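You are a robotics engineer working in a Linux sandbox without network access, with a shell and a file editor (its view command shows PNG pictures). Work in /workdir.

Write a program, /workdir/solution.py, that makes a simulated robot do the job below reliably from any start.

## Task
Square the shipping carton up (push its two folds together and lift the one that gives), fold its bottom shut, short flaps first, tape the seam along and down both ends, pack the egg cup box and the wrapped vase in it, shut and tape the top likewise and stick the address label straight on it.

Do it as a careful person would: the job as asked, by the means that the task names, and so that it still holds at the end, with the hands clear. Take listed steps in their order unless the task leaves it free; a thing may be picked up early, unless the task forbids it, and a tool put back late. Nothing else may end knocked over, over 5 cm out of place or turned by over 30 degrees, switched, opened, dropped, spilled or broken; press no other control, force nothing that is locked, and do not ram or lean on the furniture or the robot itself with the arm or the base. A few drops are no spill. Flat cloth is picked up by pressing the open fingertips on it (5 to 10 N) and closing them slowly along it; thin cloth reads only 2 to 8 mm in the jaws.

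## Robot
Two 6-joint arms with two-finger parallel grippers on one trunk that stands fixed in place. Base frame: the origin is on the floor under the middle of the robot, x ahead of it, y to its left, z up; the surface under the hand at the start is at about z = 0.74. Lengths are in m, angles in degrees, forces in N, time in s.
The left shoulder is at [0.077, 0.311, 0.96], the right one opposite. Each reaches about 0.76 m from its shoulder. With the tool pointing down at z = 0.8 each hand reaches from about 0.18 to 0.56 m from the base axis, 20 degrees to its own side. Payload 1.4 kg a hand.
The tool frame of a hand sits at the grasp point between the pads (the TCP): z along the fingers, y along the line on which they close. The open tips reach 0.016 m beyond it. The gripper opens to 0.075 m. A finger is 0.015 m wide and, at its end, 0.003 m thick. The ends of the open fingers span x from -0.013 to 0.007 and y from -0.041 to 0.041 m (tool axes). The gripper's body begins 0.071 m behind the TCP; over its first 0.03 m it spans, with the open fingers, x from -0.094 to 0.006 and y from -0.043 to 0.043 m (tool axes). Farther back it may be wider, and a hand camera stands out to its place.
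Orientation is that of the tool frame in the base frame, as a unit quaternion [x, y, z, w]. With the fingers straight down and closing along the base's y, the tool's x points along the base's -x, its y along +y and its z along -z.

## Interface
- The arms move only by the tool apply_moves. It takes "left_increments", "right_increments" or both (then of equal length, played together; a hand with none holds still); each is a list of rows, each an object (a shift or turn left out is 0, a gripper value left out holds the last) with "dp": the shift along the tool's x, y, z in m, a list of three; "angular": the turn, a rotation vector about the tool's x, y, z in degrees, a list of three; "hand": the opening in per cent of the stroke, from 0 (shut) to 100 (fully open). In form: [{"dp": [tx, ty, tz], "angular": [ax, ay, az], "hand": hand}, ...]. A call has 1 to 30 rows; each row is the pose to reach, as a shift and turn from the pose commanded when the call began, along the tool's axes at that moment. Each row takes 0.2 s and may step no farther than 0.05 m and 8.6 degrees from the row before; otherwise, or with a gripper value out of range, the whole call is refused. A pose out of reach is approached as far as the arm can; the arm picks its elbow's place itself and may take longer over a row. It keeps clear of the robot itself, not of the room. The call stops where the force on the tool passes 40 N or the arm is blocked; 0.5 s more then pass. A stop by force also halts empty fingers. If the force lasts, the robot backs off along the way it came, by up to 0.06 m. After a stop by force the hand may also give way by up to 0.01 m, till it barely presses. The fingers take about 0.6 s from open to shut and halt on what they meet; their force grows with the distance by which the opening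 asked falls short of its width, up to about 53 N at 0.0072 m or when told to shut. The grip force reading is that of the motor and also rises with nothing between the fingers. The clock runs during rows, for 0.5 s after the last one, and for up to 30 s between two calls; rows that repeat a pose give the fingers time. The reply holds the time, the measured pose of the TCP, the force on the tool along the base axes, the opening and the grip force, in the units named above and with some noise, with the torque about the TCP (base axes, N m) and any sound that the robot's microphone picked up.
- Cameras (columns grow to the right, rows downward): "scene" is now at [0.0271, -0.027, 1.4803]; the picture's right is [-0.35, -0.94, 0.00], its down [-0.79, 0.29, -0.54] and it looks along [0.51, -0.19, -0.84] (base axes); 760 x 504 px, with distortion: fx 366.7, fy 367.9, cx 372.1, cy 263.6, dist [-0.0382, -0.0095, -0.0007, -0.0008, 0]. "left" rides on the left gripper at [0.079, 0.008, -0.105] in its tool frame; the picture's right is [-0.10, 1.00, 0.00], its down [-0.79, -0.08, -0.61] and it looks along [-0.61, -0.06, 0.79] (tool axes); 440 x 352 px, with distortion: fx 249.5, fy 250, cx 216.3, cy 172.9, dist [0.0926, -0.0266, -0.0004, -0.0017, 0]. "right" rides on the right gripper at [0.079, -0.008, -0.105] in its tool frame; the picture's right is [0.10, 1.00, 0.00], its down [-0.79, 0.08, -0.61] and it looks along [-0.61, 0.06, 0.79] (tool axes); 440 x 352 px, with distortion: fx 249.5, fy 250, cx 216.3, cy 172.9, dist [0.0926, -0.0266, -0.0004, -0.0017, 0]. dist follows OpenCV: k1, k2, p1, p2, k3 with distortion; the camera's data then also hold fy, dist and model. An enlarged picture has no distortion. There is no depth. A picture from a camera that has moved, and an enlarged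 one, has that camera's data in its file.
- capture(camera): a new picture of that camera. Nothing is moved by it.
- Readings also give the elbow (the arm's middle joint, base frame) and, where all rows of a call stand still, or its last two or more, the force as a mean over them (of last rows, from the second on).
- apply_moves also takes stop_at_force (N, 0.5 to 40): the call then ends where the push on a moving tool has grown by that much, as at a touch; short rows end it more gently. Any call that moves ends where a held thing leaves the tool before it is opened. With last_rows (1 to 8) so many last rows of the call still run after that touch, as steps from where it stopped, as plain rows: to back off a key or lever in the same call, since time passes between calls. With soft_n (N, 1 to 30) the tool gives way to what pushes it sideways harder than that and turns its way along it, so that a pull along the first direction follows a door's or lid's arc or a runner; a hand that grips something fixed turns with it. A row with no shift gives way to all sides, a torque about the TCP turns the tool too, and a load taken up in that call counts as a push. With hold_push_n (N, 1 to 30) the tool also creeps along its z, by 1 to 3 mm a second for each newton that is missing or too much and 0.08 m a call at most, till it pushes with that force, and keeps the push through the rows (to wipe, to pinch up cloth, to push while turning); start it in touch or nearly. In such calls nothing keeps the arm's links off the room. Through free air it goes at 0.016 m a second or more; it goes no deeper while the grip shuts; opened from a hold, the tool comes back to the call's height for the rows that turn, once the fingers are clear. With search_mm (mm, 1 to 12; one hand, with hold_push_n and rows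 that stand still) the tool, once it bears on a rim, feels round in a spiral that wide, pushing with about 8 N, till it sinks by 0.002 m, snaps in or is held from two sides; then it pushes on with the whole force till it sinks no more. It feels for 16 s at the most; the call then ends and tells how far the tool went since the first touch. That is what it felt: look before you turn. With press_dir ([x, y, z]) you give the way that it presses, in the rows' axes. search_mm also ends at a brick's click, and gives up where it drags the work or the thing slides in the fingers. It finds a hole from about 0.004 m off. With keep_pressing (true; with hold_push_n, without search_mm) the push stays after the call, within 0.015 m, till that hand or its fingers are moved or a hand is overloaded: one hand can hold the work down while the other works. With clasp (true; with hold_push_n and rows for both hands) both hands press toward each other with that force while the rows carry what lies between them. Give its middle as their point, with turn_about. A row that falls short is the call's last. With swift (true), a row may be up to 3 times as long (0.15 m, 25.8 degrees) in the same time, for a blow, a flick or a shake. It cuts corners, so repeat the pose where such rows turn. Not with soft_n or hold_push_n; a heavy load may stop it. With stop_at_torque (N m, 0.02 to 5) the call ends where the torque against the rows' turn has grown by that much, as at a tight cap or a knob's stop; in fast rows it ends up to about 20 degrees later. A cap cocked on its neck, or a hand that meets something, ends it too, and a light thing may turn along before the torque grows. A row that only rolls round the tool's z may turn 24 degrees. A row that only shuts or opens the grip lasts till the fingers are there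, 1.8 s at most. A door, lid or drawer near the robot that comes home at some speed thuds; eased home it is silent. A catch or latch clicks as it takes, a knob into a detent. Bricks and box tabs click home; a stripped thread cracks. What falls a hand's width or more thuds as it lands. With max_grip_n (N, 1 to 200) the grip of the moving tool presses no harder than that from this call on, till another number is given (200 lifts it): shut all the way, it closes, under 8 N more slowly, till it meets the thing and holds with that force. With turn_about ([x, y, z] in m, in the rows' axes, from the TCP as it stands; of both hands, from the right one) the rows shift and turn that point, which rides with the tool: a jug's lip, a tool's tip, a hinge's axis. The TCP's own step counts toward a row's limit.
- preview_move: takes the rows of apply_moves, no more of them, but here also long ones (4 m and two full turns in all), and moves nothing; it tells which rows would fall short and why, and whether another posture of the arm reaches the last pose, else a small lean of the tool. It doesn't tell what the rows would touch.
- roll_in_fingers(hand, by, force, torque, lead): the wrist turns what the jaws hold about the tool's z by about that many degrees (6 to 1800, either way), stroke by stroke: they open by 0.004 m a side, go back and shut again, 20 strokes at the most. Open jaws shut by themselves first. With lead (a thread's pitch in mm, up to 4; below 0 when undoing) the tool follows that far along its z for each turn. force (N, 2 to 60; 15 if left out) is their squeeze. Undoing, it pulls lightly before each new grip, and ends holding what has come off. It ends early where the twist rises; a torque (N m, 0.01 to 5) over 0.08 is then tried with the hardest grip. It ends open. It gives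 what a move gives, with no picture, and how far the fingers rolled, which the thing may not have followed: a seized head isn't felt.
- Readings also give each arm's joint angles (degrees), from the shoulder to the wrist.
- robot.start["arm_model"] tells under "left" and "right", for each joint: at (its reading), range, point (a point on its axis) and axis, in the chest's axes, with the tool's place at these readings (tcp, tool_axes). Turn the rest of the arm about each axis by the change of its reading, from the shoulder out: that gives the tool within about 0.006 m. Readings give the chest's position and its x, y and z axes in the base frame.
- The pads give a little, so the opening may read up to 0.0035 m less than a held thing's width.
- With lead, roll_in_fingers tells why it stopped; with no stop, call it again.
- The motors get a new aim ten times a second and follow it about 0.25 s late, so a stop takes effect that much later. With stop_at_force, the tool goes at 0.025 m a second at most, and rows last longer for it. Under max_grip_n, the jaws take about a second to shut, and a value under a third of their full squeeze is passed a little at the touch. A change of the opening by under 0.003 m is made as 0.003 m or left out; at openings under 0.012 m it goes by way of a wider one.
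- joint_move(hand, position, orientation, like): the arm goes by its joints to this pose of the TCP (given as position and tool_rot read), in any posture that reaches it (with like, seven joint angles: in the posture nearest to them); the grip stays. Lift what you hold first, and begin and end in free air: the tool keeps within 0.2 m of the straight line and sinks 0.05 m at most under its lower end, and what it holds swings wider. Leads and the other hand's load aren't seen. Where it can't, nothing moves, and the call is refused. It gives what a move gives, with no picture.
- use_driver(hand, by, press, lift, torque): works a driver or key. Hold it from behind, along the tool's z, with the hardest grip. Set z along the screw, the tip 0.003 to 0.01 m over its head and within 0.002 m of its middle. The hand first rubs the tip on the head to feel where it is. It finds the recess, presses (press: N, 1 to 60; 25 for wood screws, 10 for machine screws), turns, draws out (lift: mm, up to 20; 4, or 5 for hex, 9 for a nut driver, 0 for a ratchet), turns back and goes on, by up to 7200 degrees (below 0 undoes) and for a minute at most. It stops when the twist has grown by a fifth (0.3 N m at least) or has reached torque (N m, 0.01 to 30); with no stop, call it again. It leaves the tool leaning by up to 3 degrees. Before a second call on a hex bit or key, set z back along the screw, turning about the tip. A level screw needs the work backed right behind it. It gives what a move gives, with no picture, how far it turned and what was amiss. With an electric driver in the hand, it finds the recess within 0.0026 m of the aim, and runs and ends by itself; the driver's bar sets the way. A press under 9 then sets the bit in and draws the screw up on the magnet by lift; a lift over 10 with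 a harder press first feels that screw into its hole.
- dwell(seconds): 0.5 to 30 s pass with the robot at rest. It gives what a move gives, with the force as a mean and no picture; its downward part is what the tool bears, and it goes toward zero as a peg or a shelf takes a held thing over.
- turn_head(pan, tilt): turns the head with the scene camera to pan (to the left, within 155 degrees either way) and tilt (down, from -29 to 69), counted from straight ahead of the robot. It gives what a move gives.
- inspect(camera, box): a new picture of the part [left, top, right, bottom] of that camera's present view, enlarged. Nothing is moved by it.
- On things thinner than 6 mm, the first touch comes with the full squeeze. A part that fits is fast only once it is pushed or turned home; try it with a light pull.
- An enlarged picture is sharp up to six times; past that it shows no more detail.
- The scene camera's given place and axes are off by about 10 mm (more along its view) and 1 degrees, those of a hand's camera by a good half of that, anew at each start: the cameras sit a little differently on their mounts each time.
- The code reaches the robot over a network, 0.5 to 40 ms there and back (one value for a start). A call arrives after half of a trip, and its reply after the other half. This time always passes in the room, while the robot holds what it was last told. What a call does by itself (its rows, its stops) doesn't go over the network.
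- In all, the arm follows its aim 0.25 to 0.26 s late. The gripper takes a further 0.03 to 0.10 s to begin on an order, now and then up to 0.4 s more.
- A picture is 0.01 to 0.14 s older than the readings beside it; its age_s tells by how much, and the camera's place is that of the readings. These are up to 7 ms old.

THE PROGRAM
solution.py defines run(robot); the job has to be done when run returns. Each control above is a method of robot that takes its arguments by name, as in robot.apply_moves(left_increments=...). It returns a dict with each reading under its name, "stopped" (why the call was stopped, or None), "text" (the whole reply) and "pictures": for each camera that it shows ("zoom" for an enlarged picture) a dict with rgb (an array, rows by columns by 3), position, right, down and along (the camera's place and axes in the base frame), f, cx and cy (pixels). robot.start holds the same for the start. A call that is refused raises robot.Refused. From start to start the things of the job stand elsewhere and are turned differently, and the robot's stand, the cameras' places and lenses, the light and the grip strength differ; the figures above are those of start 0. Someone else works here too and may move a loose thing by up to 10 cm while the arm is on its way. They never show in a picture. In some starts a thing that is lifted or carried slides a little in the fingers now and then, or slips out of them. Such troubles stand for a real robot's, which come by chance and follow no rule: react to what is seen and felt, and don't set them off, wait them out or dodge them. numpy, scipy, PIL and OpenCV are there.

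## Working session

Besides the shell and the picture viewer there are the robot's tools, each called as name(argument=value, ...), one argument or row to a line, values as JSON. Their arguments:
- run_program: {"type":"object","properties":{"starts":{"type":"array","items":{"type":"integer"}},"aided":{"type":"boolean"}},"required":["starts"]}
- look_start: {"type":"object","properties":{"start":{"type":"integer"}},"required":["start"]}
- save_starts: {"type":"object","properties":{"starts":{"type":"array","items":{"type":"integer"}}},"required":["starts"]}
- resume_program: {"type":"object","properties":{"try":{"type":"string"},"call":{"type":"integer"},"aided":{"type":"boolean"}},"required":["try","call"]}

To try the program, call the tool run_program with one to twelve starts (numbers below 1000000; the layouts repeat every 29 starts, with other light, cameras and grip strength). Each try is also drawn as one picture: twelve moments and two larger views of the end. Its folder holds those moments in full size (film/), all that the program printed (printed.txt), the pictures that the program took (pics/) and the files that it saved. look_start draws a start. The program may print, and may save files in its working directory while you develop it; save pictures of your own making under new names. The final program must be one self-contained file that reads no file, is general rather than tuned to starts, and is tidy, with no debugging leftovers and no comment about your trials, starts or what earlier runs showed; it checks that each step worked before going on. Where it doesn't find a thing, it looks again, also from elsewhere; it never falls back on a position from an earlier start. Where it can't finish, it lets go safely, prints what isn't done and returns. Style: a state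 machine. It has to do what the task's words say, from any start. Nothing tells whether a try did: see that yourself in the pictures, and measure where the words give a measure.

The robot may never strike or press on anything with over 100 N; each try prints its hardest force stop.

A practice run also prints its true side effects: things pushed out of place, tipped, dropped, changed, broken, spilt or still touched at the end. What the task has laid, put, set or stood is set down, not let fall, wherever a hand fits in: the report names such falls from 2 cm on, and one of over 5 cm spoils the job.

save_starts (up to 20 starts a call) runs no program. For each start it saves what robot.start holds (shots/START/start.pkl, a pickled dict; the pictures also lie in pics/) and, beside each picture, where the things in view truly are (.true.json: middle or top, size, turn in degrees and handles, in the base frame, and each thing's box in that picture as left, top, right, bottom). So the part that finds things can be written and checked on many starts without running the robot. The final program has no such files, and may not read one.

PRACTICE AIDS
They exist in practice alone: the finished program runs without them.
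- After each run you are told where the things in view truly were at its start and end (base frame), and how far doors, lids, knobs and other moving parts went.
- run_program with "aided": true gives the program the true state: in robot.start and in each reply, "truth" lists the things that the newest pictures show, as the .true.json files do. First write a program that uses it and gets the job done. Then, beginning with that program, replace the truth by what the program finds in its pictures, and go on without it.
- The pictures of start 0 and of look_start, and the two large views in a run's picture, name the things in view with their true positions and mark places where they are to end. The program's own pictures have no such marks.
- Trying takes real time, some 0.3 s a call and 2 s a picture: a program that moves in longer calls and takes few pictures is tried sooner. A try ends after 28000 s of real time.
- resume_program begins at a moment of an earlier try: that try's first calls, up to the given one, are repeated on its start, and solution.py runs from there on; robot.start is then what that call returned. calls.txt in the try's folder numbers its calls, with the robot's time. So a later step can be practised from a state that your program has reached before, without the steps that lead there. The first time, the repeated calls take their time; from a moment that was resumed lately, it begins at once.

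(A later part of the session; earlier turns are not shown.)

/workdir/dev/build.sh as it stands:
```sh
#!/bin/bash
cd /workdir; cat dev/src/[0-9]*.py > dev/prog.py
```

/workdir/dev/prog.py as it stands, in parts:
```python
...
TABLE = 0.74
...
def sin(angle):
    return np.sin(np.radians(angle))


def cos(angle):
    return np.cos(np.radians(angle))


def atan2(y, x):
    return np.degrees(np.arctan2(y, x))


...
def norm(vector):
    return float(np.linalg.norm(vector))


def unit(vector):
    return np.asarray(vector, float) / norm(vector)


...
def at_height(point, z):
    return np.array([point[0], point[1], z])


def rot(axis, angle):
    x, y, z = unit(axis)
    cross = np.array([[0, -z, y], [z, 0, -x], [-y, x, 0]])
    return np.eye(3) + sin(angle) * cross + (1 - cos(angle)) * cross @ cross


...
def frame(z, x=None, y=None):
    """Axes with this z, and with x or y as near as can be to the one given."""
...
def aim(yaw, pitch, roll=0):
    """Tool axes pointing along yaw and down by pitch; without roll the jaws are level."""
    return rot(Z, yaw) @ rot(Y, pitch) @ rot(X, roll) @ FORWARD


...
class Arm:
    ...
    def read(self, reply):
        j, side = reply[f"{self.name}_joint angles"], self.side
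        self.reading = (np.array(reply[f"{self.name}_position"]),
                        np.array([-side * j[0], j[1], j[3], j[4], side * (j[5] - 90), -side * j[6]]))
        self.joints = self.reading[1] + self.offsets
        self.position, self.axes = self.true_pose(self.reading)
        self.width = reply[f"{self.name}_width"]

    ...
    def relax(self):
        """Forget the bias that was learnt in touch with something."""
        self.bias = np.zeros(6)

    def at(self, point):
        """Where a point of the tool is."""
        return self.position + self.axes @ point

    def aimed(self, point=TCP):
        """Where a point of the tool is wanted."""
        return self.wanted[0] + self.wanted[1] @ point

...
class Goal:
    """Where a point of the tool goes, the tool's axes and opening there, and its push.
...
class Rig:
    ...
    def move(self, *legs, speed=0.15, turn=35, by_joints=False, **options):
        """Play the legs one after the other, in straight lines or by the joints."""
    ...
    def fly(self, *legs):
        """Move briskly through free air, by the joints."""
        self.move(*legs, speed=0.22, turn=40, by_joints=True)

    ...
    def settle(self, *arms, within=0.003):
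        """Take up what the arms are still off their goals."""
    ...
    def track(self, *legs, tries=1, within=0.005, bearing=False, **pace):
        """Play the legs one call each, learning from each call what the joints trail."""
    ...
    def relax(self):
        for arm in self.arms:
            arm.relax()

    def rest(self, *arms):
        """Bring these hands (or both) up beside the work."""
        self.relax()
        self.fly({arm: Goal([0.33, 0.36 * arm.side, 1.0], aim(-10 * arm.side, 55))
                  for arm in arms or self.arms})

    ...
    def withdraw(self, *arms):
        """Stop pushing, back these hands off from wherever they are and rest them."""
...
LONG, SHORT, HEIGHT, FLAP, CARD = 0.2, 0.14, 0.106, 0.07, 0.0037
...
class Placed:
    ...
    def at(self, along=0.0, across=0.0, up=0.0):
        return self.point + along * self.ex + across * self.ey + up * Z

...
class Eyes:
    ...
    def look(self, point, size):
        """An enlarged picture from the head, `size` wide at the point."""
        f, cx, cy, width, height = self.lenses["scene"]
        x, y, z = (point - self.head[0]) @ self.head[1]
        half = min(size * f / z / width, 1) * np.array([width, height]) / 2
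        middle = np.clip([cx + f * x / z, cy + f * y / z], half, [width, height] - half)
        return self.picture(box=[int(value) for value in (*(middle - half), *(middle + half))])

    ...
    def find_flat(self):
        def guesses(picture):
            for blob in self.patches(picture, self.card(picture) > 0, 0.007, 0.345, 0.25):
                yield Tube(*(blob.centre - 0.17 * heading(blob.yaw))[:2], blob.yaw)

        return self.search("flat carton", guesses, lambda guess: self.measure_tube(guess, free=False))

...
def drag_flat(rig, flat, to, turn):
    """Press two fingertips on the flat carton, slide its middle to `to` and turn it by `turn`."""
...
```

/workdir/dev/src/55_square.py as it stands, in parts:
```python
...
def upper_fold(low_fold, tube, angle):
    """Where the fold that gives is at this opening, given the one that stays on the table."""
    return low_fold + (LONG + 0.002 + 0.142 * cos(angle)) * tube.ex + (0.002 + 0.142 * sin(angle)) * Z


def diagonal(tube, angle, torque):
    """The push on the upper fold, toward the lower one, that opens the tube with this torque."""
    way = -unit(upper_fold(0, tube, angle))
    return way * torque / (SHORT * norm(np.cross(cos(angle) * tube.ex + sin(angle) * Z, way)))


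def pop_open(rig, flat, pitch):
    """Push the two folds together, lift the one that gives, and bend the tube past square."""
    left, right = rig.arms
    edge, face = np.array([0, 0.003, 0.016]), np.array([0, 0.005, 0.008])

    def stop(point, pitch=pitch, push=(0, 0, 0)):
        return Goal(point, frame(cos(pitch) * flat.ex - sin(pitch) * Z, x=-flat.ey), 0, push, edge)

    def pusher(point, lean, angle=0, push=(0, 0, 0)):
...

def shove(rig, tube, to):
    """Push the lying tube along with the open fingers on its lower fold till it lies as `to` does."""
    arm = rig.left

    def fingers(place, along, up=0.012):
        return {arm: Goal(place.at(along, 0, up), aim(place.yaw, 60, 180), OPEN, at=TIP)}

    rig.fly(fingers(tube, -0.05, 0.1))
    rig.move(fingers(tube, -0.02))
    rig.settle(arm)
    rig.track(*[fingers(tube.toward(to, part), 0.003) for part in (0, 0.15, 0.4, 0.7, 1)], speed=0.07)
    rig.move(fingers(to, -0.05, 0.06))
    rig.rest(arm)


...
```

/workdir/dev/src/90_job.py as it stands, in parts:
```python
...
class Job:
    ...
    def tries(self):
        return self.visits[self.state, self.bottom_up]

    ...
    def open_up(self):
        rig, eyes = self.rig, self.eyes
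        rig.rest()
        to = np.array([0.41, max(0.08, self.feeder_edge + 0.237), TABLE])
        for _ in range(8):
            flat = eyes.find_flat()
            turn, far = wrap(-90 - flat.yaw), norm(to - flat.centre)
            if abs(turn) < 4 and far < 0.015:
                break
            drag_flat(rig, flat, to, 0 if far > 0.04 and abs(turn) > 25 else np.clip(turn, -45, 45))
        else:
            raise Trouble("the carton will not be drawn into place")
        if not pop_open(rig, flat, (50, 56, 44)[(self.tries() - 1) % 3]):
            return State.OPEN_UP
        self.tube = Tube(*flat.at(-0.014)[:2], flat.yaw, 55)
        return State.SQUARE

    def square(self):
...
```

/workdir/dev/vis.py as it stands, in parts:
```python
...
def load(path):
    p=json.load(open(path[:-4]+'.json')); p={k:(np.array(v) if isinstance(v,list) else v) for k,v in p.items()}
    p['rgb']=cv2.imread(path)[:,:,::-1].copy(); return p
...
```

```bash
cd /workdir
cat > dev/x_pop.py <<'EOF'
left,right=rig.arms; rig.rest(); flat=eyes.find_flat()
ang=lambda: T['shipping carton left wall']['now']
def trial(h,lean=16,pl=50,up=0.04,forces=(9,12,15,18,21)):
    global flat
    a0=ang()
    el=np.array([0,-0.0035,0.016]); er=np.array([0,0.0035,0.016])
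    def stop(point,push=(0,0,0)): return Goal(point,frame(cos(pl)*flat.ex-sin(pl)*Z,x=-flat.ey),0,push,el)
    def pusher(point,push=(0,0,0)): return Goal(point,rot(flat.ey,lean)@aim(flat.yaw+90,86),0,push,er)
    low,high=flat.at(-0.009,0,0.004),flat.at(0.356,0,0.002); rig.relax()
    rig.fly({left:stop(low+0.06*Z),right:pusher(high+0.06*Z)})
    rig.move({left:stop(low+0.025*Z),right:pusher(high+0.025*Z)}); rig.settle(left,right)
    rig.move({left:stop(low),right:pusher(high)},{left:stop(low,-8*Z),right:pusher(high,-3*Z)},speed=0.03)
    z0=right.at(er)[2]-0.007*sin(lean); zl=left.at(el)[2]; low=at_height(flat.at((left.at(el)-flat.point)@flat.ex),zl)
    C=at_height(low+0.339*flat.ex,z0+h/1000)
    rig.move({right:pusher(C+0.035*flat.ex+0.02*Z)},{right:pusher(C+0.05*flat.ex)},speed=0.08)
    zs=[]
    for d in(0.038,0.026,0.012,0):
        rig.track({right:pusher(C+d*flat.ex)},speed=0.04); zs.append(round((right.at(er)[2]-z0)*1000,1))
    def both(f,up):
        d=unit(0.34*flat.ex+(up+0.005)*Z)
        return {left:stop(low,max(0,f-3)*d*(1,1,0)-8*Z),right:pusher(C+up*Z,-f*d)}
    rig.move(both(5,0)); zs.append(round((right.at(er)[2]-z0)*1000,1)); gap=norm(right.at(er)-left.at(el)); res=[]
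    if gap>0.325:
      rig.move(both(6,up),speed=0.04)
      for F in forces:
        rig.move(both(F,up)); f=px.last['left_ft_force'][1],px.last['right_ft_force'][1]; eyes.look(flat.centre,0.5); res.append(f"{F}:{ang():.0f}")
        if ang()>12: break
      print(f'h{h} R{lean} L{pl} a0 {a0} z0 {z0:.4f}',*zs,f'gap {gap:.4f} up {(right.at(er)[2]-z0)*1000:.0f}',' '.join(res),'F',np.round(f))
      rig.move(both(4,up),both(3,0.002),both(0,0.002),speed=0.05)
    else: print(h,'over',zs,gap)
    rig.move({left:stop(low-0.015*flat.ex+0.03*Z),right:pusher(C+0.015*flat.ex+0.01*Z)},{right:pusher(C+0.015*flat.ex+0.06*Z)})
    eyes.look(flat.centre,0.5)
    if ang()>2.2:
        a=ang(); rig.relax(); D=flat.at(0.12,0,0.016)
        rig.move({left:stop(low+0.06*Z)},{left:stop(D+0.05*Z)}); rig.move({left:stop(D)},{left:stop(D,-5*Z)},speed=0.04); rig.move({left:stop(D+0.06*Z)},{left:stop(low+0.06*Z)})
    flat=eyes.find_flat()
    if flat.point[1]>0.29 or abs(flat.yaw+90)>6:
        rig.rest(); drag_flat(rig,flat,np.array([0.41,0.08,TABLE]),-90-flat.yaw); flat=eyes.find_flat()
print('feeder',round(job.feeder_edge,3),flat.point.round(3),round(flat.yaw))
for c in CFG['trials']:
    try: trial(*c)
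    except Trouble as e: print(c,str(e)[:70]); rig.withdraw(left,right); flat=eyes.find_flat()
px.turn_head(pan=150,tilt=-20); px.capture(camera='scene')
EOF
cat > dev/cfg.json <<'EOF'
{"snap":{},"script":"x_pop.py","trials":[[8.5],[7],[10],[5.5],[11.5],[8.5,10],[8.5,22],[8.5,16,58],[8.5,16,42]]}
EOF
```

```text
(no output)
```

resume_program(
  try="102_start0",
  call=121,
  aided=true,
)

```text
start 0: the program ran to its end; ended at 390 s after 242 calls; force stops 1, the hardest at 40 N; side effects: none; picture: runs/106_start0/film.png
truly, at the start (base frame, m): shipping carton middle [0.418, -0.008, 0.742], turned -100.0 degrees; egg cup box middle [0.435, 0.176, 0.763], turned -57.0 degrees; shipping carton inside top [0.372, 0.001, 0.813], turned -100.0 degrees; wrapped vase middle [0.605, 0.137, 0.762], turned 7.0 degrees; address label middle [0.317, -0.351, 0.815], turned -76.0 degrees; shipping carton back bottom flap middle [0.305, -0.129, 0.751], turned to 0.0 degrees (shut 90.0, open 0.0); shipping carton back wall middle [0.393, -0.146, 0.751], turned to 178.0 degrees (shut 90.0, open 0.0); shipping carton front bottom flap middle [0.331, 0.008, 0.742], turned to 0.0 degrees (shut 90.0, open 0.0); shipping carton left bottom flap middle [0.34, 0.037, 0.748], turned to 0.0 degrees (shut 90.0, open 0.0); shipping carton back top flap middle [0.48, -0.162, 0.751], turned to 0.0 degrees (shut 90.0, open 0.0); label feeder middle [0.342, -0.344, 0.777], turned -76.0 degrees; shipping carton left wall middle [0.424, 0.022, 0.748], turned to 2.0 degrees (shut 90.0, open 0.0); shipping carton front top flap middle [0.506, -0.024, 0.742], turned to 0.0 degrees (shut 90.0, open 0.0); shipping carton left top flap middle [0.507, 0.006, 0.748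], turned to 0.0 degrees (shut 90.0, open 0.0); red tape gun middle [0.593, -0.413, 0.769], turned 114.0 degrees
truly, at the end (base frame, m): shipping carton middle [0.425, 0.165, 0.742], turned -95.0 degrees; shipping carton inside top [0.378, 0.17, 0.813], turned -95.0 degrees; wrapped vase middle [0.415, 0.487, 0.762], turned 41.0 degrees; shipping carton left wall middle [0.428, 0.195, 0.748], turned to 2.0 degrees (shut 90.0, open 0.0); shipping carton right wall middle [0.409, -0.004, 0.744], turned to 2.0 degrees (shut 90.0, open 0.0); shipping carton left top flap middle [0.512, 0.187, 0.748], turned to 0.0 degrees (shut 90.0, open 0.0); shipping carton left bottom flap middle [0.343, 0.203, 0.748], turned to 0.0 degrees (shut 90.0, open 0.0); shipping carton back wall middle [0.412, 0.026, 0.751], turned to 178.0 degrees (shut 90.0, open 0.0); shipping carton right bottom flap middle [0.324, 0.004, 0.744], turned to 0.1 degrees (shut 90.0, open 0.0); shipping carton front top flap middle [0.513, 0.157, 0.742], turned to 0.1 degrees (shut 90.0, open 0.0); shipping carton front bottom flap middle [0.337, 0.174, 0.742], turned to 0.3 degrees (shut 90.0, open 0.0); shipping carton back top flap middle [0.5, 0.017, 0.751], turned to 0.0 degrees (shut 90.0, open 0.0); shipping carton back bottom flap middle [0.323, 0.034, 0.751], turned to 0.0 degrees (shut 90.0, open 0.0); red tape gun middle [0.593, -0.413, 0.769], turned 114.0 degrees; leaflet middle [0.8, 0.016, 0.873], turned -88.0 degrees
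truly, parts that move: shipping carton back bottom flap turns from 90 (shut) to 0 (open) degrees: 0 at the start, 0 to 0 on the way, 0 at the end; shipping carton back wall turns from 90 (shut) to 0 (open) degrees: 178 at the start, 161.8 to 178 on the way, 178 at the end; shipping carton front bottom flap turns from 90 (shut) to 0 (open) degrees: 0 at the start, 0 to 0.3 on the way, 0.3 at the end; shipping carton left bottom flap turns from 90 (shut) to 0 (open) degrees: 0 at the start, 0 to 0 on the way, 0 at the end; shipping carton back top flap turns from 90 (shut) to 0 (open) degrees: 0 at the start, 0 to 0 on the way, 0 at the end; shipping carton left wall turns from 90 (shut) to 0 (open) degrees: 2 at the start, 2 to 18.2 on the way, 2 at the end; shipping carton front top flap turns from 90 (shut) to 0 (open) degrees: 0 at the start, 0 to 0.1 on the way, 0.1 at the end; shipping carton left top flap turns from 90 (shut) to 0 (open) degrees: 0 at the start, 0 to 0 on the way, 0 at the end
resumed 102_start0/ck121_OPEN_UP_150.8.state
feeder -0.274 [0.424 0.259 0.74 ] -92
h8.5 R16 L50 a0 2.0 z0 0.7387 2.0 8.0 2.3 7.5 9.7 gap 0.3333 up 46 9:2 12:2 15:2 18:16 F [ 15. -15.]
[7] the move was stopped: stopped in row 2 (right hand): the force on the 
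h10 R16 L50 a0 2.0 z0 0.7391 1.9 7.8 5.3 8.9 10.7 gap 0.3341 up 45 9:5 12:9 15:16 F [ 11. -12.]
h5.5 R16 L50 a0 2.0 z0 0.7390 2.0 2.1 2.5 2.4 3.0 gap 0.3343 up 35 9:6 12:10 15:14 F [ 10. -12.]
h11.5 R16 L50 a0 2.0 z0 0.7390 2.0 8.7 12.8 4.8 7.4 gap 0.3344 up 42 9:6 12:9 15:16 F [ 11. -12.]
h8.5 R10 L50 a0 2.0 z0 0.7392 1.0 2.8 8.3 7.3 8.1 gap 0.3337 up 44 9:8 12:12 15:16 F [ 10. -11.]
h8.5 R22 L50 a0 2.2 z0 0.7393 3.0 7.6 7.4 7.6 10.8 gap 0.3340 up 46 9:7 12:11 15:17 F [ 10. -12.]
h8.5 R16 L58 a0 2.1 z0 0.7392 2.1 4.4 8.1 8.0 8.9 gap 0.3341 up 46 9:9 12:13 F [ 7. -9.]
h8.5 R16 L42 a0 2.0 z0 0.7391 2.0 8.1 3.4 8.8 9.6 gap 0.3339 up 46 9:7 12:11 15:18 F [ 10. -11.]
```

```bash
cd /workdir; sed -n 3,36p runs/106_start0/trace.txt | cut -c1-150; cat > tmp/fe.py <<'EOF'
import json,glob,numpy as np
o=[]
for s in range(29):
    f=glob.glob(f'/workdir/shots/{s}/pics/000_scene.true.json')
    if not f: continue
    T={t['name']:t for t in json.load(open(f[0]))} if isinstance(json.load(open(f[0])),list) else {t['name']:t for t in json.load(open(f[0]))['things']}
    t=T.get('label feeder')
    if t:
        a=np.radians(t['yaw']); e=t['centre'][1]+abs(np.sin(a))*t['size'][0]/2+abs(np.cos(a))*t['size'][1]/2
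        o.append((s,round(t['centre'][0],2),round(e,3)))
print(o,t['size'])
EOF
python3 tmp/fe.py
```

```text
125 trial:10 | l [0.419,0.27,0.799] d[-5,2,-5] r1 F[-2,0,0] w0.0 | r [0.409,-0.099,0.798] d[-5,-2,-4] r1 F[-1,0,0] w0.0
126 trial:11 | l [0.422,0.268,0.769] d[-2,0,0] r1 F[-1,0,2] w0.0 | r [0.406,-0.099,0.762] d[-8,-2,-5] r1 F[-1,0,0] w0.0
127 trial:11 | r [0.419,-0.102,0.783] d[6,2,1] r1 F[0,0,1] w0.0
128 trial:11 | r [0.411,-0.106,0.78] d[-2,-1,-1] r1 F[1,0,1] w0.0
129 trial:12 | l [0.423,0.269,0.745] d[-1,2,1] r1 F[0,2,12] w0.0 | r [0.411,-0.099,0.741] d[-3,-2,-1] r1 F[-1,0,4] w0.0
130 trial:15 | r [0.411,-0.12,0.748] d[-2,0,1] r0 F[-1,0,1] w0.0
131 trial:18 | r [0.412,-0.117,0.741] d[-2,-9,-6] r2 F[-3,-4,4] w0.0
132 trial:18 | r [0.421,-0.088,0.747] d[7,8,-1] r2 F[-3,-1,0] w0.0
133 trial:18 | r [0.411,-0.082,0.741] d[-4,0,-6] r1 F[-2,-1,0] w0.0
134 trial:18 | r [0.414,-0.072,0.746] d[-1,-2,-1] r1 F[-2,-2,0] w0.0
135 trial:22 | l [0.423,0.269,0.746] d[-1,0,1] r0 F[-1,1,9] w0.0 | r [0.412,-0.064,0.748] d[-3,5,1] r1 F[-1,-4,0] w0.0
136 trial:24 | l [0.424,0.268,0.746] d[0,-1,1] r0 F[-1,3,10] w0.0 | r [0.417,-0.062,0.782] d[2,7,-5] r1 F[0,-4,-1] w0.0
137 trial:26 | l [0.423,0.268,0.746] d[-1,-2,1] r1 F[-1,5,9] w0.0 | r [0.416,-0.061,0.784] d[1,9,-4] r1 F[1,-5,-1] w0.0
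139 trial:26 | l [0.423,0.267,0.747] d[-1,-3,2] r1 F[-1,8,10] w0.0 | r [0.415,-0.059,0.784] d[0,10,-3] r1 F[-1,-9,1] w0.0
141 trial:26 | l [0.423,0.266,0.747] d[-2,-3,2] r1 F[-1,12,10] w0.0 | r [0.415,-0.058,0.785] d[0,11,-3] r1 F[-2,-12,0] w0.0
143 trial:26 | l [0.423,0.265,0.747] d[-2,-4,2] r1 F[0,15,9] w0.0 | r [0.413,-0.055,0.785] d[-2,15,-2] r2 F[0,-15,1] w0.0
145 trial:29 | l [0.424,0.27,0.745] d[0,0,0] r1 F[1,2,10] w0.0 | r [0.414,-0.068,0.749] d[-1,2,0] r0 F[0,-1,0] w0.0
146 trial:31 | l [0.426,0.285,0.775] d[1,0,0] r0 F[1,0,-1] w0.0 | r [0.421,-0.084,0.807] d[6,1,0] r1 F[-1,1,-1] w0.0
148 trial:35 | l [0.417,0.138,0.801] d[-4,-1,-5] r1 F[2,-1,-1] w0.0
149 trial:35 | l [0.419,0.137,0.758] d[-2,-2,2] r0 F[1,1,6] w0.0
150 trial:35 | l [0.428,0.271,0.806] d[4,1,1] r1 F[-2,1,2] w0.0
152 find_flat ([0.421, 0.271], -91) angle 2 err [-1.0, 0.0] -0.3 lw=2 front [0.42, 0.171, 0.742] -91/0
153 trial:10 | l [0.422,0.28,0.806] d[1,0,2] r0 F[-3,-1,1] w0.0 | r [0.412,-0.087,0.799] d[-1,-3,-3] r1 F[2,2,-1] w0.0
154 trial:11 | l [0.42,0.28,0.771] d[-1,0,2] r0 F[0,0,0] w0.0 | r [0.41,-0.088,0.766] d[-3,-4,-1] r1 F[-1,2,1] w0.0
155 trial:11 | r [0.413,-0.092,0.781] d[1,0,-1] r0 F[0,0,0] w0.0
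156 trial:12 | l [0.422,0.282,0.745] d[1,2,1] r1 F[0,0,11] w0.0 | r [0.413,-0.085,0.741] d[0,0,-1] r0 F[1,0,6] w0.0
157 trial:15 | r [0.414,-0.106,0.748] d[2,1,2] r0 F[0,0,1] w0.0
158 trial:18 | r [0.412,-0.102,0.742] d[1,0,1] r0 F[0,1,0] w0.0
159 <module>:42 | l [0.422,0.293,0.758] d[0,0,0] r0 F[-1,0,0] w0.0
160 <module>:42 | r [0.411,-0.11,0.757] d[1,-1,1] r0 F[1,0,0] w0.0
161 <module>:42 | l [0.424,0.314,0.785] d[1,1,-5] r1 F[1,0,0] w0.0
162 <module>:42 | r [0.406,-0.118,0.793] d[-2,0,-1] r0 F[0,0,-1] w0.0
163 <module>:42 | l [0.424,0.326,0.88] d[0,1,-5] r1 F[1,-1,0] w0.0
164 <module>:42 | r [0.407,-0.123,0.891] d[0,1,-3] r1 F[0,0,0] w0.0
[(0, 0.34, np.float64(-0.272)), (1, 0.46, np.float64(-0.245)), (2, 0.48, np.float64(-0.195)), (3, 0.48, np.float64(-0.189)), (4, 0.37, np.float64(-0.186)), (5, 0.42, np.float64(-0.209)), (6, 0.37, np.float64(-0.278)), (7, 0.41, np.float64(-0.211)), (8, 0.54, np.float64(-0.266)), (9, 0.49, np.float64(-0.265)), (10, 0.44, np.float64(-0.205)), (11, 0.39, np.float64(-0.205)), (12, 0.42, np.float64(-0.189)), (13, 0.46, np.float64(-0.231)), (14, 0.46, np.float64(-0.191)), (15, 0.39, np.float64(-0.251)), (16, 0.47, np.float64(-0.274)), (17, 0.47, np.float64(-0.251)), (18, 0.41, np.float64(-0.263)), (19, 0.4, np.float64(-0.293)), (20, 0.38, np.float64(-0.259)), (21, 0.38, np.float64(-0.185)), (22, 0.51, np.float64(-0.231)), (23, 0.52, np.float64(-0.143)), (24, 0.37, np.float64(-0.204)), (25, 0.43, np.float64(-0.26)), (26, 0.52, np.float64(-0.165)), (27, 0.41, np.float64(-0.198)), (28, 0.37, np.float64(-0.177))] [0.12, 0.118, 0.075]
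```

```bash
cd /workdir; python3 - <<'EOF'
p='dev/src/55_square.py'
s=open(p).read()
a=s.index('def pop_open'); b=s.index('def shove')
new='''def pop_open(rig, flat, hinge):
    """Push the two folds together, lift the one that gives, and bend the tube past square.

    The flat tube buckles only if each fold is touched at its hinge; that of the fold that gives is
    taken to be `hinge` high.  One right finger stands on the table and the other parts from it, up
    a slope that meets the fold at that height.  Returns whether the tube opened.
    """
    left, right = rig.arms
    heel, width = np.array([0, 0.003, 0.016]), 0.012

    def edge(side):
        return np.array([0, side * (width / 2 + 0.0035), 0.016])

    def stop(point, pitch=54, push=(0, 0, 0)):
        return Goal(point, frame(cos(pitch) * flat.ex - sin(pitch) * Z, x=-flat.ey), 0, push, heel)

    def pusher(point, lean=16, angle=0, push=(0, 0, 0), side=-1):
        return Goal(point, rot(flat.ey, lean) @ aim(flat.yaw + 90, 87 - angle / 4), width, push, edge(side))

    def squeeze(angle, lean, push):
        backing = -0.9 * push * (1, 1, 0) - 8 * Z
        return {left: stop(low - 0.002 * flat.ex, np.interp(angle, (40, 95), (54, 33)), backing),
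                right: pusher(upper_fold(low, flat, angle), lean, angle, push, 1)}

    def pressing(angle, lean, force):
        return squeeze(angle, lean, -force * unit(upper_fold(0, flat, angle)))

    def span():
        return norm(right.at(edge(1)) - left.at(heel))

    low, foot = flat.at(-0.013), flat.at(LONG + SHORT + 0.025)
    rig.fly({left: stop(low + 0.06 * Z), right: pusher(foot + 0.08 * Z)})
    rig.move({left: stop(low + 0.02 * Z), right: pusher(foot + 0.02 * Z)})
    rig.settle(left, right)
    rig.move({left: stop(low), right: pusher(foot)},
             {left: stop(low, push=-8 * Z), right: pusher(foot, push=-4 * Z)}, speed=0.03)
    foot, low = right.at(edge(-1)), flat.at((left.at(heel) - flat.point) @ flat.ex)
    gap = (foot - low) @ flat.ex - LONG - SHORT - 0.005
    lean, width = atan2(hinge, gap), np.hypot(hinge, gap) - 0.003
    rig.move({right: pusher(foot, lean, push=-4 * Z)})
    rig.move(pressing(3, lean, 5), pressing(12, 20, 6), speed=0.04)
    if span() > LONG + SHORT - 0.015:
        rig.move(pressing(25, 27, 7), pressing(25, 27, 23), speed=0.05, turn=15)
        rig.move(pressing(31, 24, 17), pressing(38, 20, 12), pressing(48, 16, 9), speed=0.04)
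    opened = span() < LONG + SHORT - 0.02 and right.position[2] > TABLE + 0.09
    if opened:
        rig.track(*[squeeze(angle, 22 - angle / 7, diagonal(flat, angle, 0.42)) for angle in range(58, 110, 10)],
                  speed=0.08, bearing=True)
        rig.relax()
        rig.move(*[squeeze(angle, 10, diagonal(flat, angle, torque))
                   for angle, torque in ((90, 0.25), (75, 0.12), (60, 0))], speed=0.08)
    else:
        rig.move(pressing(20, 16, 5), pressing(7, 16, 4), pressing(7, 16, 0), speed=0.05)
    rig.move({left: Goal(left.aimed() - 0.04 * flat.ex + 0.03 * Z),
              right: Goal(right.aimed() + 0.02 * flat.ex + 0.03 * Z)}, speed=0.06)
    rig.move({left: Goal(left.aimed() - 0.03 * flat.ex + 0.08 * Z),
              right: Goal(right.aimed() + 0.015 * flat.ex + 0.04 * Z)})
    rig.rest()
    return opened


'''
s=s[:a]+new+s[b:]
open(p,'w').write(s)
p='dev/src/90_job.py'
s=open(p).read()
s=s.replace("(50, 56, 44)[(self.tries() - 1) % 3]","(0.009, 0.0075, 0.0105)[(self.tries() - 1) % 3]").replace("self.feeder_edge + 0.237","self.feeder_edge + 0.26")
open(p,'w').write(s)
EOF
sh dev/build.sh; cat > dev/cfg.json <<'EOF'
{"snap":{"pop_open":[[0.41,0.08,0.78],0.5]},"visits":4,"film":1,"stop":"STAND_UP","away":1}
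EOF
cat dev/src/50_wares.py
```

```text
# ------------------------------------------------------------------------- skills: calibrating

def calibrate(rig, eyes, flat):
    """Show the flat carton to each camera and the fingertips to the head; True if all agrees."""
    sightings = Calibration(eyes, flat)
    sightings.add_carton(eyes.look(flat.centre, 0.65))
    for arm in rig.arms:
        for turn in (25, -35):
            yaw = yaw_of(flat.centre - arm.base) + turn * arm.side
            views = [Goal(at_height(flat.centre - back * heading(yaw), 0.99),
                          aim(yaw, atan2(0.35, back + 0.08) + 24), 0)
                     for back in (0.2, 0.26, 0.14, 0.32, 0.08, 0.38, 0.02)]
            rig.fly({arm: arm.first_in_reach(views)})
            picture = eyes.picture(arm)
            sightings.add_carton(picture)
            sightings.add_tip(picture, arm)
        rig.rest(arm)
    for spots in ([(0.45, 0.13, 0.97), (0.45, -0.11, 0.97)], [(0.36, 0.14, 0.86), (0.34, -0.07, 0.87)],
                  [(0.57, 0.14, 0.86), (0.56, -0.06, 0.87)], [(0.42, 0.48, 0.86), (0.52, -0.3, 0.95)]):
        rig.fly({arm: Goal(spot, aim(yaw_of(spot - arm.base) - 45 * arm.side, 20, 90 * arm.side), at=TIP)
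                 for arm, spot in zip(rig.arms, spots)})
        for arm in rig.arms:
            sightings.add_tip(eyes.look(arm.at(TIP), 0.2), arm)
    agreed = sightings.solve()
    rig.wait(0.5)
    for arm in rig.arms:
        arm.stay()
    rig.rest()
    return agreed


# ------------------------------------------------------------------------------ skills: the wares

class Grasp:
    """A grip across a ware: `along` from its middle, leaning back along it and tilted across it."""

    def __init__(self, ware, lean, tilt, along):
        self.ware, self.lean, self.tilt, self.along = ware, lean, tilt, along
        self.loose, self.firm = ware.size[1] + 0.014, abs(tilt) <= 20

    def goal(self, centre, yaw, up=0.0, width=None, tilt=None, down=0):
        """The hand's goal for the ware at this place; the lower fingertip keeps off the table."""
        tilt = self.tilt if tilt is None else tilt
        lowest = 0.005 + ((width or self.loose) / 2 + 0.003) * abs(sin(tilt)) + 0.007 * sin(self.lean)
        up += max(-0.008, lowest - self.ware.size[2] / 2)
        return Goal(centre + self.along * heading(yaw) + up * Z,
                    rot(heading(yaw), tilt) @ aim(yaw, 90 - self.lean), width, -down * Z, TIP)


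def plan_grasp(arm, item):
    """The most upright grasp of the item that the arm reaches, and the yaw of the hand."""
    choices = itertools.product(range(0, 46, 5), range(-44, 45, 4), (0, -0.02, 0.02))
    for choice in sorted(choices, key=lambda choice: choice[0] + 3 * abs(choice[1]) + 700 * abs(choice[2])):
        grasp = Grasp(item.ware, *choice)
        for yaw in sorted((item.yaw, item.yaw + 180), key=lambda yaw: abs(wrap(yaw))):
            goals = grasp.goal(item.centre, yaw), hover(grasp.goal(item.centre, yaw))
            if all(arm.room(goal.point, goal.axes, TIP) >= 4 for goal in goals):
                return grasp, yaw
    raise Trouble(f"the {item.ware.name} is out of reach")


def hover(goal):
    return Goal(goal.point + goal.axes @ (0.02, 0, -0.11), goal.axes, OPEN, at=TIP)


def take_hold(rig, eyes, item, plan):
    """Close the left hand on the item, after checking from above it that it still lies there."""
    arm = rig.left
    rig.relax()
    for _ in range(4):
        grasp, yaw = plan(arm, item)
        rig.fly({arm: hover(grasp.goal(item.centre, yaw))})
        rig.settle(arm)
        seen = eyes.item_under(arm, item)
        if not seen:
            raise Trouble(f"the {item.ware.name} is no longer there")
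        if norm(seen.point - item.point) < 0.015 and abs(wrap(seen.yaw - yaw, 180)) < 6:
            break
        item = seen
    else:
        raise Trouble(f"the {item.ware.name} keeps moving")
    centre = (item.centre + seen.centre) / 2
    above = grasp.goal(centre, yaw, width=OPEN)
    above.point = above.point - 0.045 * above.axes[:, 2]
    rig.move({arm: above}, speed=0.1)
    rig.settle(arm)
    rig.track({arm: grasp.goal(centre, yaw, width=OPEN)}, speed=0.05)
    if arm.lag() @ arm.axes[:, 2] > 0.015:
        raise Trouble(f"the fingers landed on the {item.ware.name}")
    rig.track({arm: grasp.goal(centre, yaw, width=grasp.loose)})
    rig.jaws(arm, 0, force=20 if grasp.firm else 6)
    check_held(arm, item.ware)
    return grasp


def lift(rig, grasp):
    arm = rig.left
    arm.weight = 1
    rig.go(arm, arm.aimed() + 0.07 * Z - 0.04 * arm.wanted[1][:, 2], speed=0.1)
    check_held(arm, grasp.ware)


def draw_nearer(rig):
    """Slide what the left hand holds toward its shoulder and let go of it."""
    arm = rig.left
    way = unit((arm.base - arm.position) * (1, 1, 0))
    rig.track(*[{arm: Goal(arm.aimed() + far * way, push=0.7 * way - Z)} for far in (0.03, 0.06, 0.09)],
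              speed=0.05, bearing=True)
    rig.jaws(arm, OPEN)
    rig.relax()
    rig.move({arm: hover(Goal(arm.aimed(TIP), arm.wanted[1]))}, speed=0.1)


def check_held(arm, ware):
    if not ware.size[2] - 0.008 < arm.width < OPEN - 0.004:
        raise Trouble(f"the {ware.name} is not in the hand")


def set_down(rig, grasp, place):
    """Lay the held ware on the table as `place` lies."""
    arm = rig.left

    def over(up, **more):
        return {arm: grasp.goal(place.centre, place.yaw, up, tilt=grasp.tilt / 2, **more)}

    rig.fly(over(0.09))
    check_held(arm, grasp.ware)
    rig.track(over(0.025), speed=0.1)
    arm.weight = 0
    rig.track(over(0, down=1), speed=0.04)
    rig.jaws(arm, OPEN)
    rig.move({arm: hover(over(0)[arm])}, speed=0.1)


def packing_grasp(arm, item):
    """The grasp that fits into the carton with the ware."""
    return Grasp(item.ware, 15, 0, 0.015), item.yaw - 180 * round((item.yaw - 30) / 180)


def lay_in(rig, grasp, box, side):
    """Lay the held ware on the carton's floor, along the long wall on this side."""
    arm, (_, width, high) = rig.left, grasp.ware.size
    rig.fly({arm: Goal([0.38, 0.38, 0.98], aim(box.yaw, 90 - grasp.lean))})
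    axes = rot(box.ex, 11 * side) @ aim(box.yaw, 90 - grasp.lean)

    def over(up, down=0):
        across = side * (0.056 - width / 2 - 0.11 * max(up - 0.04, 0))
        return {arm: Goal(box.at(0.021, across, 0.02 + high / 2 + up), axes, push=-down * Z)}

    rig.fly(over(0.195))
    rig.settle(arm)
    check_held(arm, grasp.ware)
    rig.track(over(0.14), over(0.08), speed=0.08)
    rig.settle(arm)
    rig.track(over(0.025), speed=0.04)
    arm.weight = 0
    rig.move(over(0, down=3), speed=0.03)
    if arm.lag()[2] < -0.03:
        arm.weight = 1
        raise Trouble(f"the {grasp.ware.name} does not go down into the carton")
    rig.jaws(arm, arm.width + 0.012)
    rig.move(over(0.06), speed=0.06)
    rig.move(over(0.195), speed=0.1)
    rig.rest(arm)
```

resume_program(
  try="102_start0",
  call=81,
  aided=true,
)

```text
start 0: the program ran to its end; ended at 219 s after 91 calls; force stops 0; side effects: none; picture: runs/107_start0/film.png
truly, at the start (base frame, m): shipping carton middle [0.418, -0.008, 0.742], turned -100.0 degrees; egg cup box middle [0.435, 0.176, 0.763], turned -57.0 degrees; shipping carton inside top [0.372, 0.001, 0.813], turned -100.0 degrees; wrapped vase middle [0.605, 0.137, 0.762], turned 7.0 degrees; address label middle [0.317, -0.351, 0.815], turned -76.0 degrees; shipping carton back bottom flap middle [0.305, -0.129, 0.751], turned to 0.0 degrees (shut 90.0, open 0.0); shipping carton back wall middle [0.393, -0.146, 0.751], turned to 178.0 degrees (shut 90.0, open 0.0); shipping carton front bottom flap middle [0.331, 0.008, 0.742], turned to 0.0 degrees (shut 90.0, open 0.0); shipping carton left bottom flap middle [0.34, 0.037, 0.748], turned to 0.0 degrees (shut 90.0, open 0.0); shipping carton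 back top flap middle [0.48, -0.162, 0.751], turned to 0.0 degrees (shut 90.0, open 0.0); label feeder middle [0.342, -0.344, 0.777], turned -76.0 degrees; shipping carton left wall middle [0.424, 0.022, 0.748], turned to 2.0 degrees (shut 90.0, open 0.0); shipping carton front top flap middle [0.506, -0.024, 0.742], turned to 0.0 degrees (shut 90.0, open 0.0); shipping carton left top flap middle [0.507, 0.006, 0.748], turned to 0.0 degrees (shut 90.0, open 0.0); red tape gun middle [0.593, -0.413, 0.769], turned 114.0 degrees
truly, at the end (base frame, m): shipping carton middle [0.432, 0.021, 0.742], turned -89.0 degrees; egg cup box middle [0.313, 0.583, 0.763], turned 41.0 degrees; wrapped vase middle [0.415, 0.487, 0.762], turned 41.0 degrees; label feeder middle [0.342, -0.344, 0.777], turned -76.0 degrees; shipping carton left bottom flap middle [0.346, 0.124, 0.814], turned to -0.0 degrees (shut 90.0, open 0.0); shipping carton left wall middle [0.431, 0.125, 0.814], turned to 92.2 degrees (shut 90.0, open 0.0); shipping carton right bottom flap middle [0.349, -0.08, 0.814], turned to -0.0 degrees (shut 90.0, open 0.0); red tape gun middle [0.593, -0.413, 0.769], turned 114.0 degrees; shipping carton right wall middle [0.434, -0.079, 0.814], turned to 92.2 degrees (shut 90.0, open 0.0); shipping carton back bottom flap middle [0.343, 0.025, 0.885], turned to 0.0 degrees (shut 90.0, open 0.0); shipping carton left top flap middle [0.516, 0.126, 0.814], turned to -0.0 degrees (shut 90.0, open 0.0); shipping carton back wall middle [0.432, 0.026, 0.885], turned to 87.8 degrees (shut 90.0, open 0.0); shipping carton right top flap middle [0.518, -0.078, 0.814], turned to 0.0 degrees (shut 90.0, open 0.0); shipping carton back top flap middle [0.521, 0.027, 0.885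], turned to 0.0 degrees (shut 90.0, open 0.0); shipping carton front bottom flap middle [0.344, 0.019, 0.742], turned to 0.5 degrees (shut 90.0, open 0.0)
truly, parts that move: shipping carton back bottom flap turns from 90 (shut) to 0 (open) degrees: 0 at the start, 0 to 0 on the way, 0 at the end; shipping carton back wall turns from 90 (shut) to 0 (open) degrees: 178 at the start, 45 to 178 on the way, 87.8 at the end; shipping carton front bottom flap turns from 90 (shut) to 0 (open) degrees: 0 at the start, 0 to 0.5 on the way, 0.5 at the end; shipping carton left bottom flap turns from 90 (shut) to 0 (open) degrees: 0 at the start, 0 to 0 on the way, -0 at the end; shipping carton back top flap turns from 90 (shut) to 0 (open) degrees: 0 at the start, 0 to 0 on the way, 0 at the end; shipping carton left wall turns from 90 (shut) to 0 (open) degrees: 2 at the start, 2 to 135.1 on the way, 92.2 at the end; shipping carton front top flap turns from 90 (shut) to 0 (open) degrees: 0 at the start, 0 to 0.1 on the way, 0.1 at the end; shipping carton left top flap turns from 90 (shut) to 0 (open) degrees: 0 at the start, 0 to 0 on the way, -0 at the end
resumed 102_start0/ck081_OPEN_UP_97.2.state
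 OPEN_UP@81 SQUARE@141 SQUARE@168 -> STAND_UP 170 178s lw=92 front [0.432, 0.021, 0.742] -89/0
```

```bash
cd /workdir; grep -A60 "pop_open" runs/107_start0/trace.txt | cut -c1-190 | head -64
```

```text
100 pop_open:1346 | l [0.423,0.257,0.796] d[-3,1,-4] r1 F[-3,1,0] w0.0 | r [0.405,-0.125,0.817] d[-5,-3,-3] r1 F[-3,0,0] w12.0 :: lw=2 front [0.423, 0.143, 0.742] -93/0
102 pop_open:1347 | l [0.424,0.255,0.76] d[-3,0,0] r1 F[0,0,0] w0.0 | r [0.4,-0.125,0.757] d[-10,-4,-3] r2 F[-1,1,0] w12.0 :: lw=2 front [0.423, 0.143, 0.742] -93/0
104 pop_open:1348 | r [0.41,-0.117,0.775] d[1,0,-3] r1 F[0,0,-1] w12.0 :: lw=2 front [0.423, 0.143, 0.742] -93/0
106 pop_open:1348 | r [0.413,-0.116,0.779] d[4,1,1] r1 F[-1,0,0] w12.0 :: lw=2 front [0.423, 0.143, 0.742] -93/0
108 pop_open:1348 | r [0.408,-0.118,0.778] d[-1,-1,0] r0 F[2,0,0] w12.0 :: lw=2 front [0.423, 0.143, 0.742] -93/0
110 pop_open:1349 | l [0.427,0.257,0.741] d[1,1,1] r0 F[1,2,10] w0.0 | r [0.408,-0.123,0.739] d[-2,-1,-1] r0 F[0,0,4] w11.9 :: lw=2 front [0.423, 0.143, 0.742] -93/0
112 pop_open:1354 | r [0.407,-0.125,0.739] d[0,-1,0] r0 F[-1,-1,4] w33.5 :: lw=2 front [0.423, 0.154, 0.742] -93/0
114 pop_open:1355 | l [0.427,0.255,0.742] d[0,-4,2] r1 F[0,5,11] w0.0 | r [0.407,-0.082,0.767] d[-4,2,-4] r1 F[2,-4,-1] w33.5 :: lw=2 front [0.422, 0.154, 0.747] -93/3
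116 pop_open:1357 | l [0.425,0.251,0.744] d[-1,-8,4] r1 F[1,20,9] w0.0 | r [0.402,-0.068,0.801] d[-10,5,-1] r2 F[-1,-22,5] w32.3 :: lw=21 front [0.421, 0.154, 0.742] -94/0
118 pop_open:1358 | l [0.426,0.255,0.742] d[0,-4,2] r1 F[-1,6,8] w0.0 | r [0.409,-0.017,0.864] d[-5,23,17] r6 F[-2,-6,6] w33.6 :: lw=58 front [0.421, 0.154, 0.742] -93/0
120 pop_open:1361 | l [0.427,0.256,0.742] d[0,-3,2] r1 F[-1,2,8] w0.0 | r [0.412,-0.017,0.864] d[-2,3,1] r1 F[-3,-7,6] w33.6 :: lw=58 front [0.423, 0.154, 0.742] -93/0
122 pop_open:1361 | l [0.426,0.257,0.741] d[0,-2,1] r1 F[-1,1,9] w0.0 | r [0.414,0.001,0.873] d[-1,-1,0] r1 F[-4,-6,5] w33.6 :: lw=66 front [0.422, 0.154, 0.742] -92/0
124 pop_open:1361 | l [0.426,0.257,0.741] d[0,-2,1] r1 F[-2,0,9] w0.0 | r [0.417,0.031,0.883] d[1,5,2] r1 F[-3,-3,5] w33.7 :: lw=79 front [0.423, 0.154, 0.743] -92/0
126 pop_open:1361 | l [0.426,0.258,0.741] d[0,-1,1] r0 F[0,-1,10] w0.0 | r [0.418,0.06,0.886] d[1,10,3] r2 F[-2,-3,5] w33.7 :: lw=92 front [0.423, 0.154, 0.743] -92/1
128 pop_open:1361 | l [0.426,0.258,0.741] d[0,-1,1] r0 F[-1,0,9] w0.0 | r [0.419,0.086,0.884] d[1,11,2] r2 F[-3,-3,3] w33.9 :: lw=102 front [0.424, 0.155, 0.743] -92/1
130 pop_open:1361 | l [0.427,0.259,0.741] d[0,0,1] r0 F[-2,-2,10] w0.0 | r [0.419,0.111,0.877] d[0,11,0] r2 F[-2,-2,4] w34.0 :: lw=113 front [0.424, 0.155, 0.743] -92/1
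132 pop_open:1364 | l [0.427,0.257,0.741] d[0,-2,1] r1 F[1,0,8] w0.0 | r [0.417,-0.016,0.866] d[3,0,1] r1 F[3,0,0] w33.9 :: lw=59 front [0.424, 0.154, 0.742] -92/0
134 pop_open:1368 | l [0.427,0.311,0.776] d[-2,3,-7] r1 F[-1,0,-1] w0.0 | r [0.404,-0.06,0.899] d[-3,-2,-7] r1 F[-1,0,-1] w33.9 :: lw=54 front [0.423, 0.154, 0.742] -92/0
136 pop_open:1370 | l [0.433,0.34,0.861] d[3,2,-3] r1 F[1,0,-1] w0.0 | r [0.407,-0.072,0.944] d[0,2,-2] r0 F[0,1,0] w33.9 :: lw=54 front [0.423, 0.154, 0.742] -92/0
138 pop_open:1372 | l [0.329,0.36,1.002] d[-1,0,2] r0 F[2,0,1] w0.0 | r [0.328,-0.36,1.002] d[-2,0,2] r1 F[1,0,0] w33.9 :: lw=54 front [0.423, 0.154, 0.742] -92/0
== SQUARE 141
142 find_tube ([0.427, 0.255], -92) angle 54 err [1.0, 1.0] -0.1 lw=54 front [0.423, 0.154, 0.742] -92/0
143 shove:1383 | l [0.427,0.306,0.838] d[-2,1,-2] r1 F[-1,-1,0] w74.6
144 shove:1384 | l [0.423,0.275,0.75] d[-5,0,-2] r1 F[0,0,0] w74.6
145 shove:1385 | l [0.428,0.283,0.763] d[-1,0,-3] r0 F[-1,0,0] w74.6
146 shove:1386 | l [0.426,0.252,0.75] d[-2,0,-2] r1 F[1,1,0] w74.6
147 shove:1386 | l [0.427,0.233,0.752] d[0,1,0] r0 F[1,1,-1] w74.8
148 shove:1386 | l [0.428,0.2,0.752] d[1,0,0] r0 F[2,1,0] w74.8
149 shove:1386 | l [0.427,0.162,0.753] d[0,1,1] r0 F[2,1,-1] w74.6
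150 shove:1386 | l [0.426,0.12,0.754] d[-2,-2,2] r1 F[1,1,-2] w74.8
151 shove:1387 | l [0.431,0.174,0.803] d[3,-1,3] r1 F[1,-1,-1] w74.6
152 shove:1388 | l [0.33,0.361,1.003] d[0,1,3] r2 F[1,0,1] w74.6
153 find_tube ([0.424, 0.118], -90) angle 50 err [-2.0, -1.0] -0.0 lw=49 front [0.426, 0.019, 0.742] -90/0
154 set_square:1410 | l [0.419,0.16,0.796] d[-5,1,-4] r1 F[0,1,2] w0.0 | r [0.422,-0.208,0.918] d[-2,-2,-3] r1 F[-2,0,0] w20.9
155 set_square:1411 | l [0.417,0.133,0.751] d[-7,0,-4] r2 F[0,1,2] w0.0 | r [0.419,-0.205,0.869] d[-5,1,-3] r2 F[0,0,0] w20.9
156 set_square:1412 | l [0.42,0.142,0.767] d[6,0,3] r1 F[-1,0,1] w0.0 | r [0.425,-0.221,0.878] d[5,-1,0] r1 F[-2,0,1] w20.9
157 set_square:1412 | l [0.418,0.142,0.766] d[4,0,2] r1 F[0,0,1] w0.0 | r [0.421,-0.22,0.877] d[0,0,-1] r0 F[1,0,0] w20.9
158 set_square:1412 | l [0.415,0.142,0.763] d[1,0,-1] r0 F[0,-1,1] w0.0
159 set_square:1413 | l [0.423,0.132,0.743] d[-2,3,3] r1 F[-3,5,14] w0.0
160 set_square:1414 | r [0.423,-0.148,0.848] d[-1,-5,6] r1 F[-1,-4,4] w21.6
161 set_square:1415 | r [0.42,0.005,0.856] d[-4,4,0] r1 F[-2,-2,4] w43.1
162 set_square:1416 | l [0.425,0.262,0.769] d[1,3,-1] r1 F[0,0,-1] w0.0 | r [0.423,0.029,0.838] d[-2,-6,7] r1 F[-3,-3,7] w45.9
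163 set_square:1418 | r [0.422,0.027,0.835] d[-3,-8,5] r1 F[-1,-6,23] w46.2
165 set_square:1420 | r [0.424,-0.099,0.919] d[0,-3,-4] r1 F[0,1,-1] w36.3
166 set_square:1422 | l [0.334,0.36,1.006] d[4,0,6] r3 F[0,-1,0] w0.0 | r [0.329,-0.358,1.003] d[-1,2,3] r1 F[2,2,1] w36.3
== SQUARE 168
169 find_tube ([0.432, 0.12], -90) angle 92 err [-0.0, -1.0] -1.2 lw=92 front [0.432, 0.021, 0.742] -89/0
```

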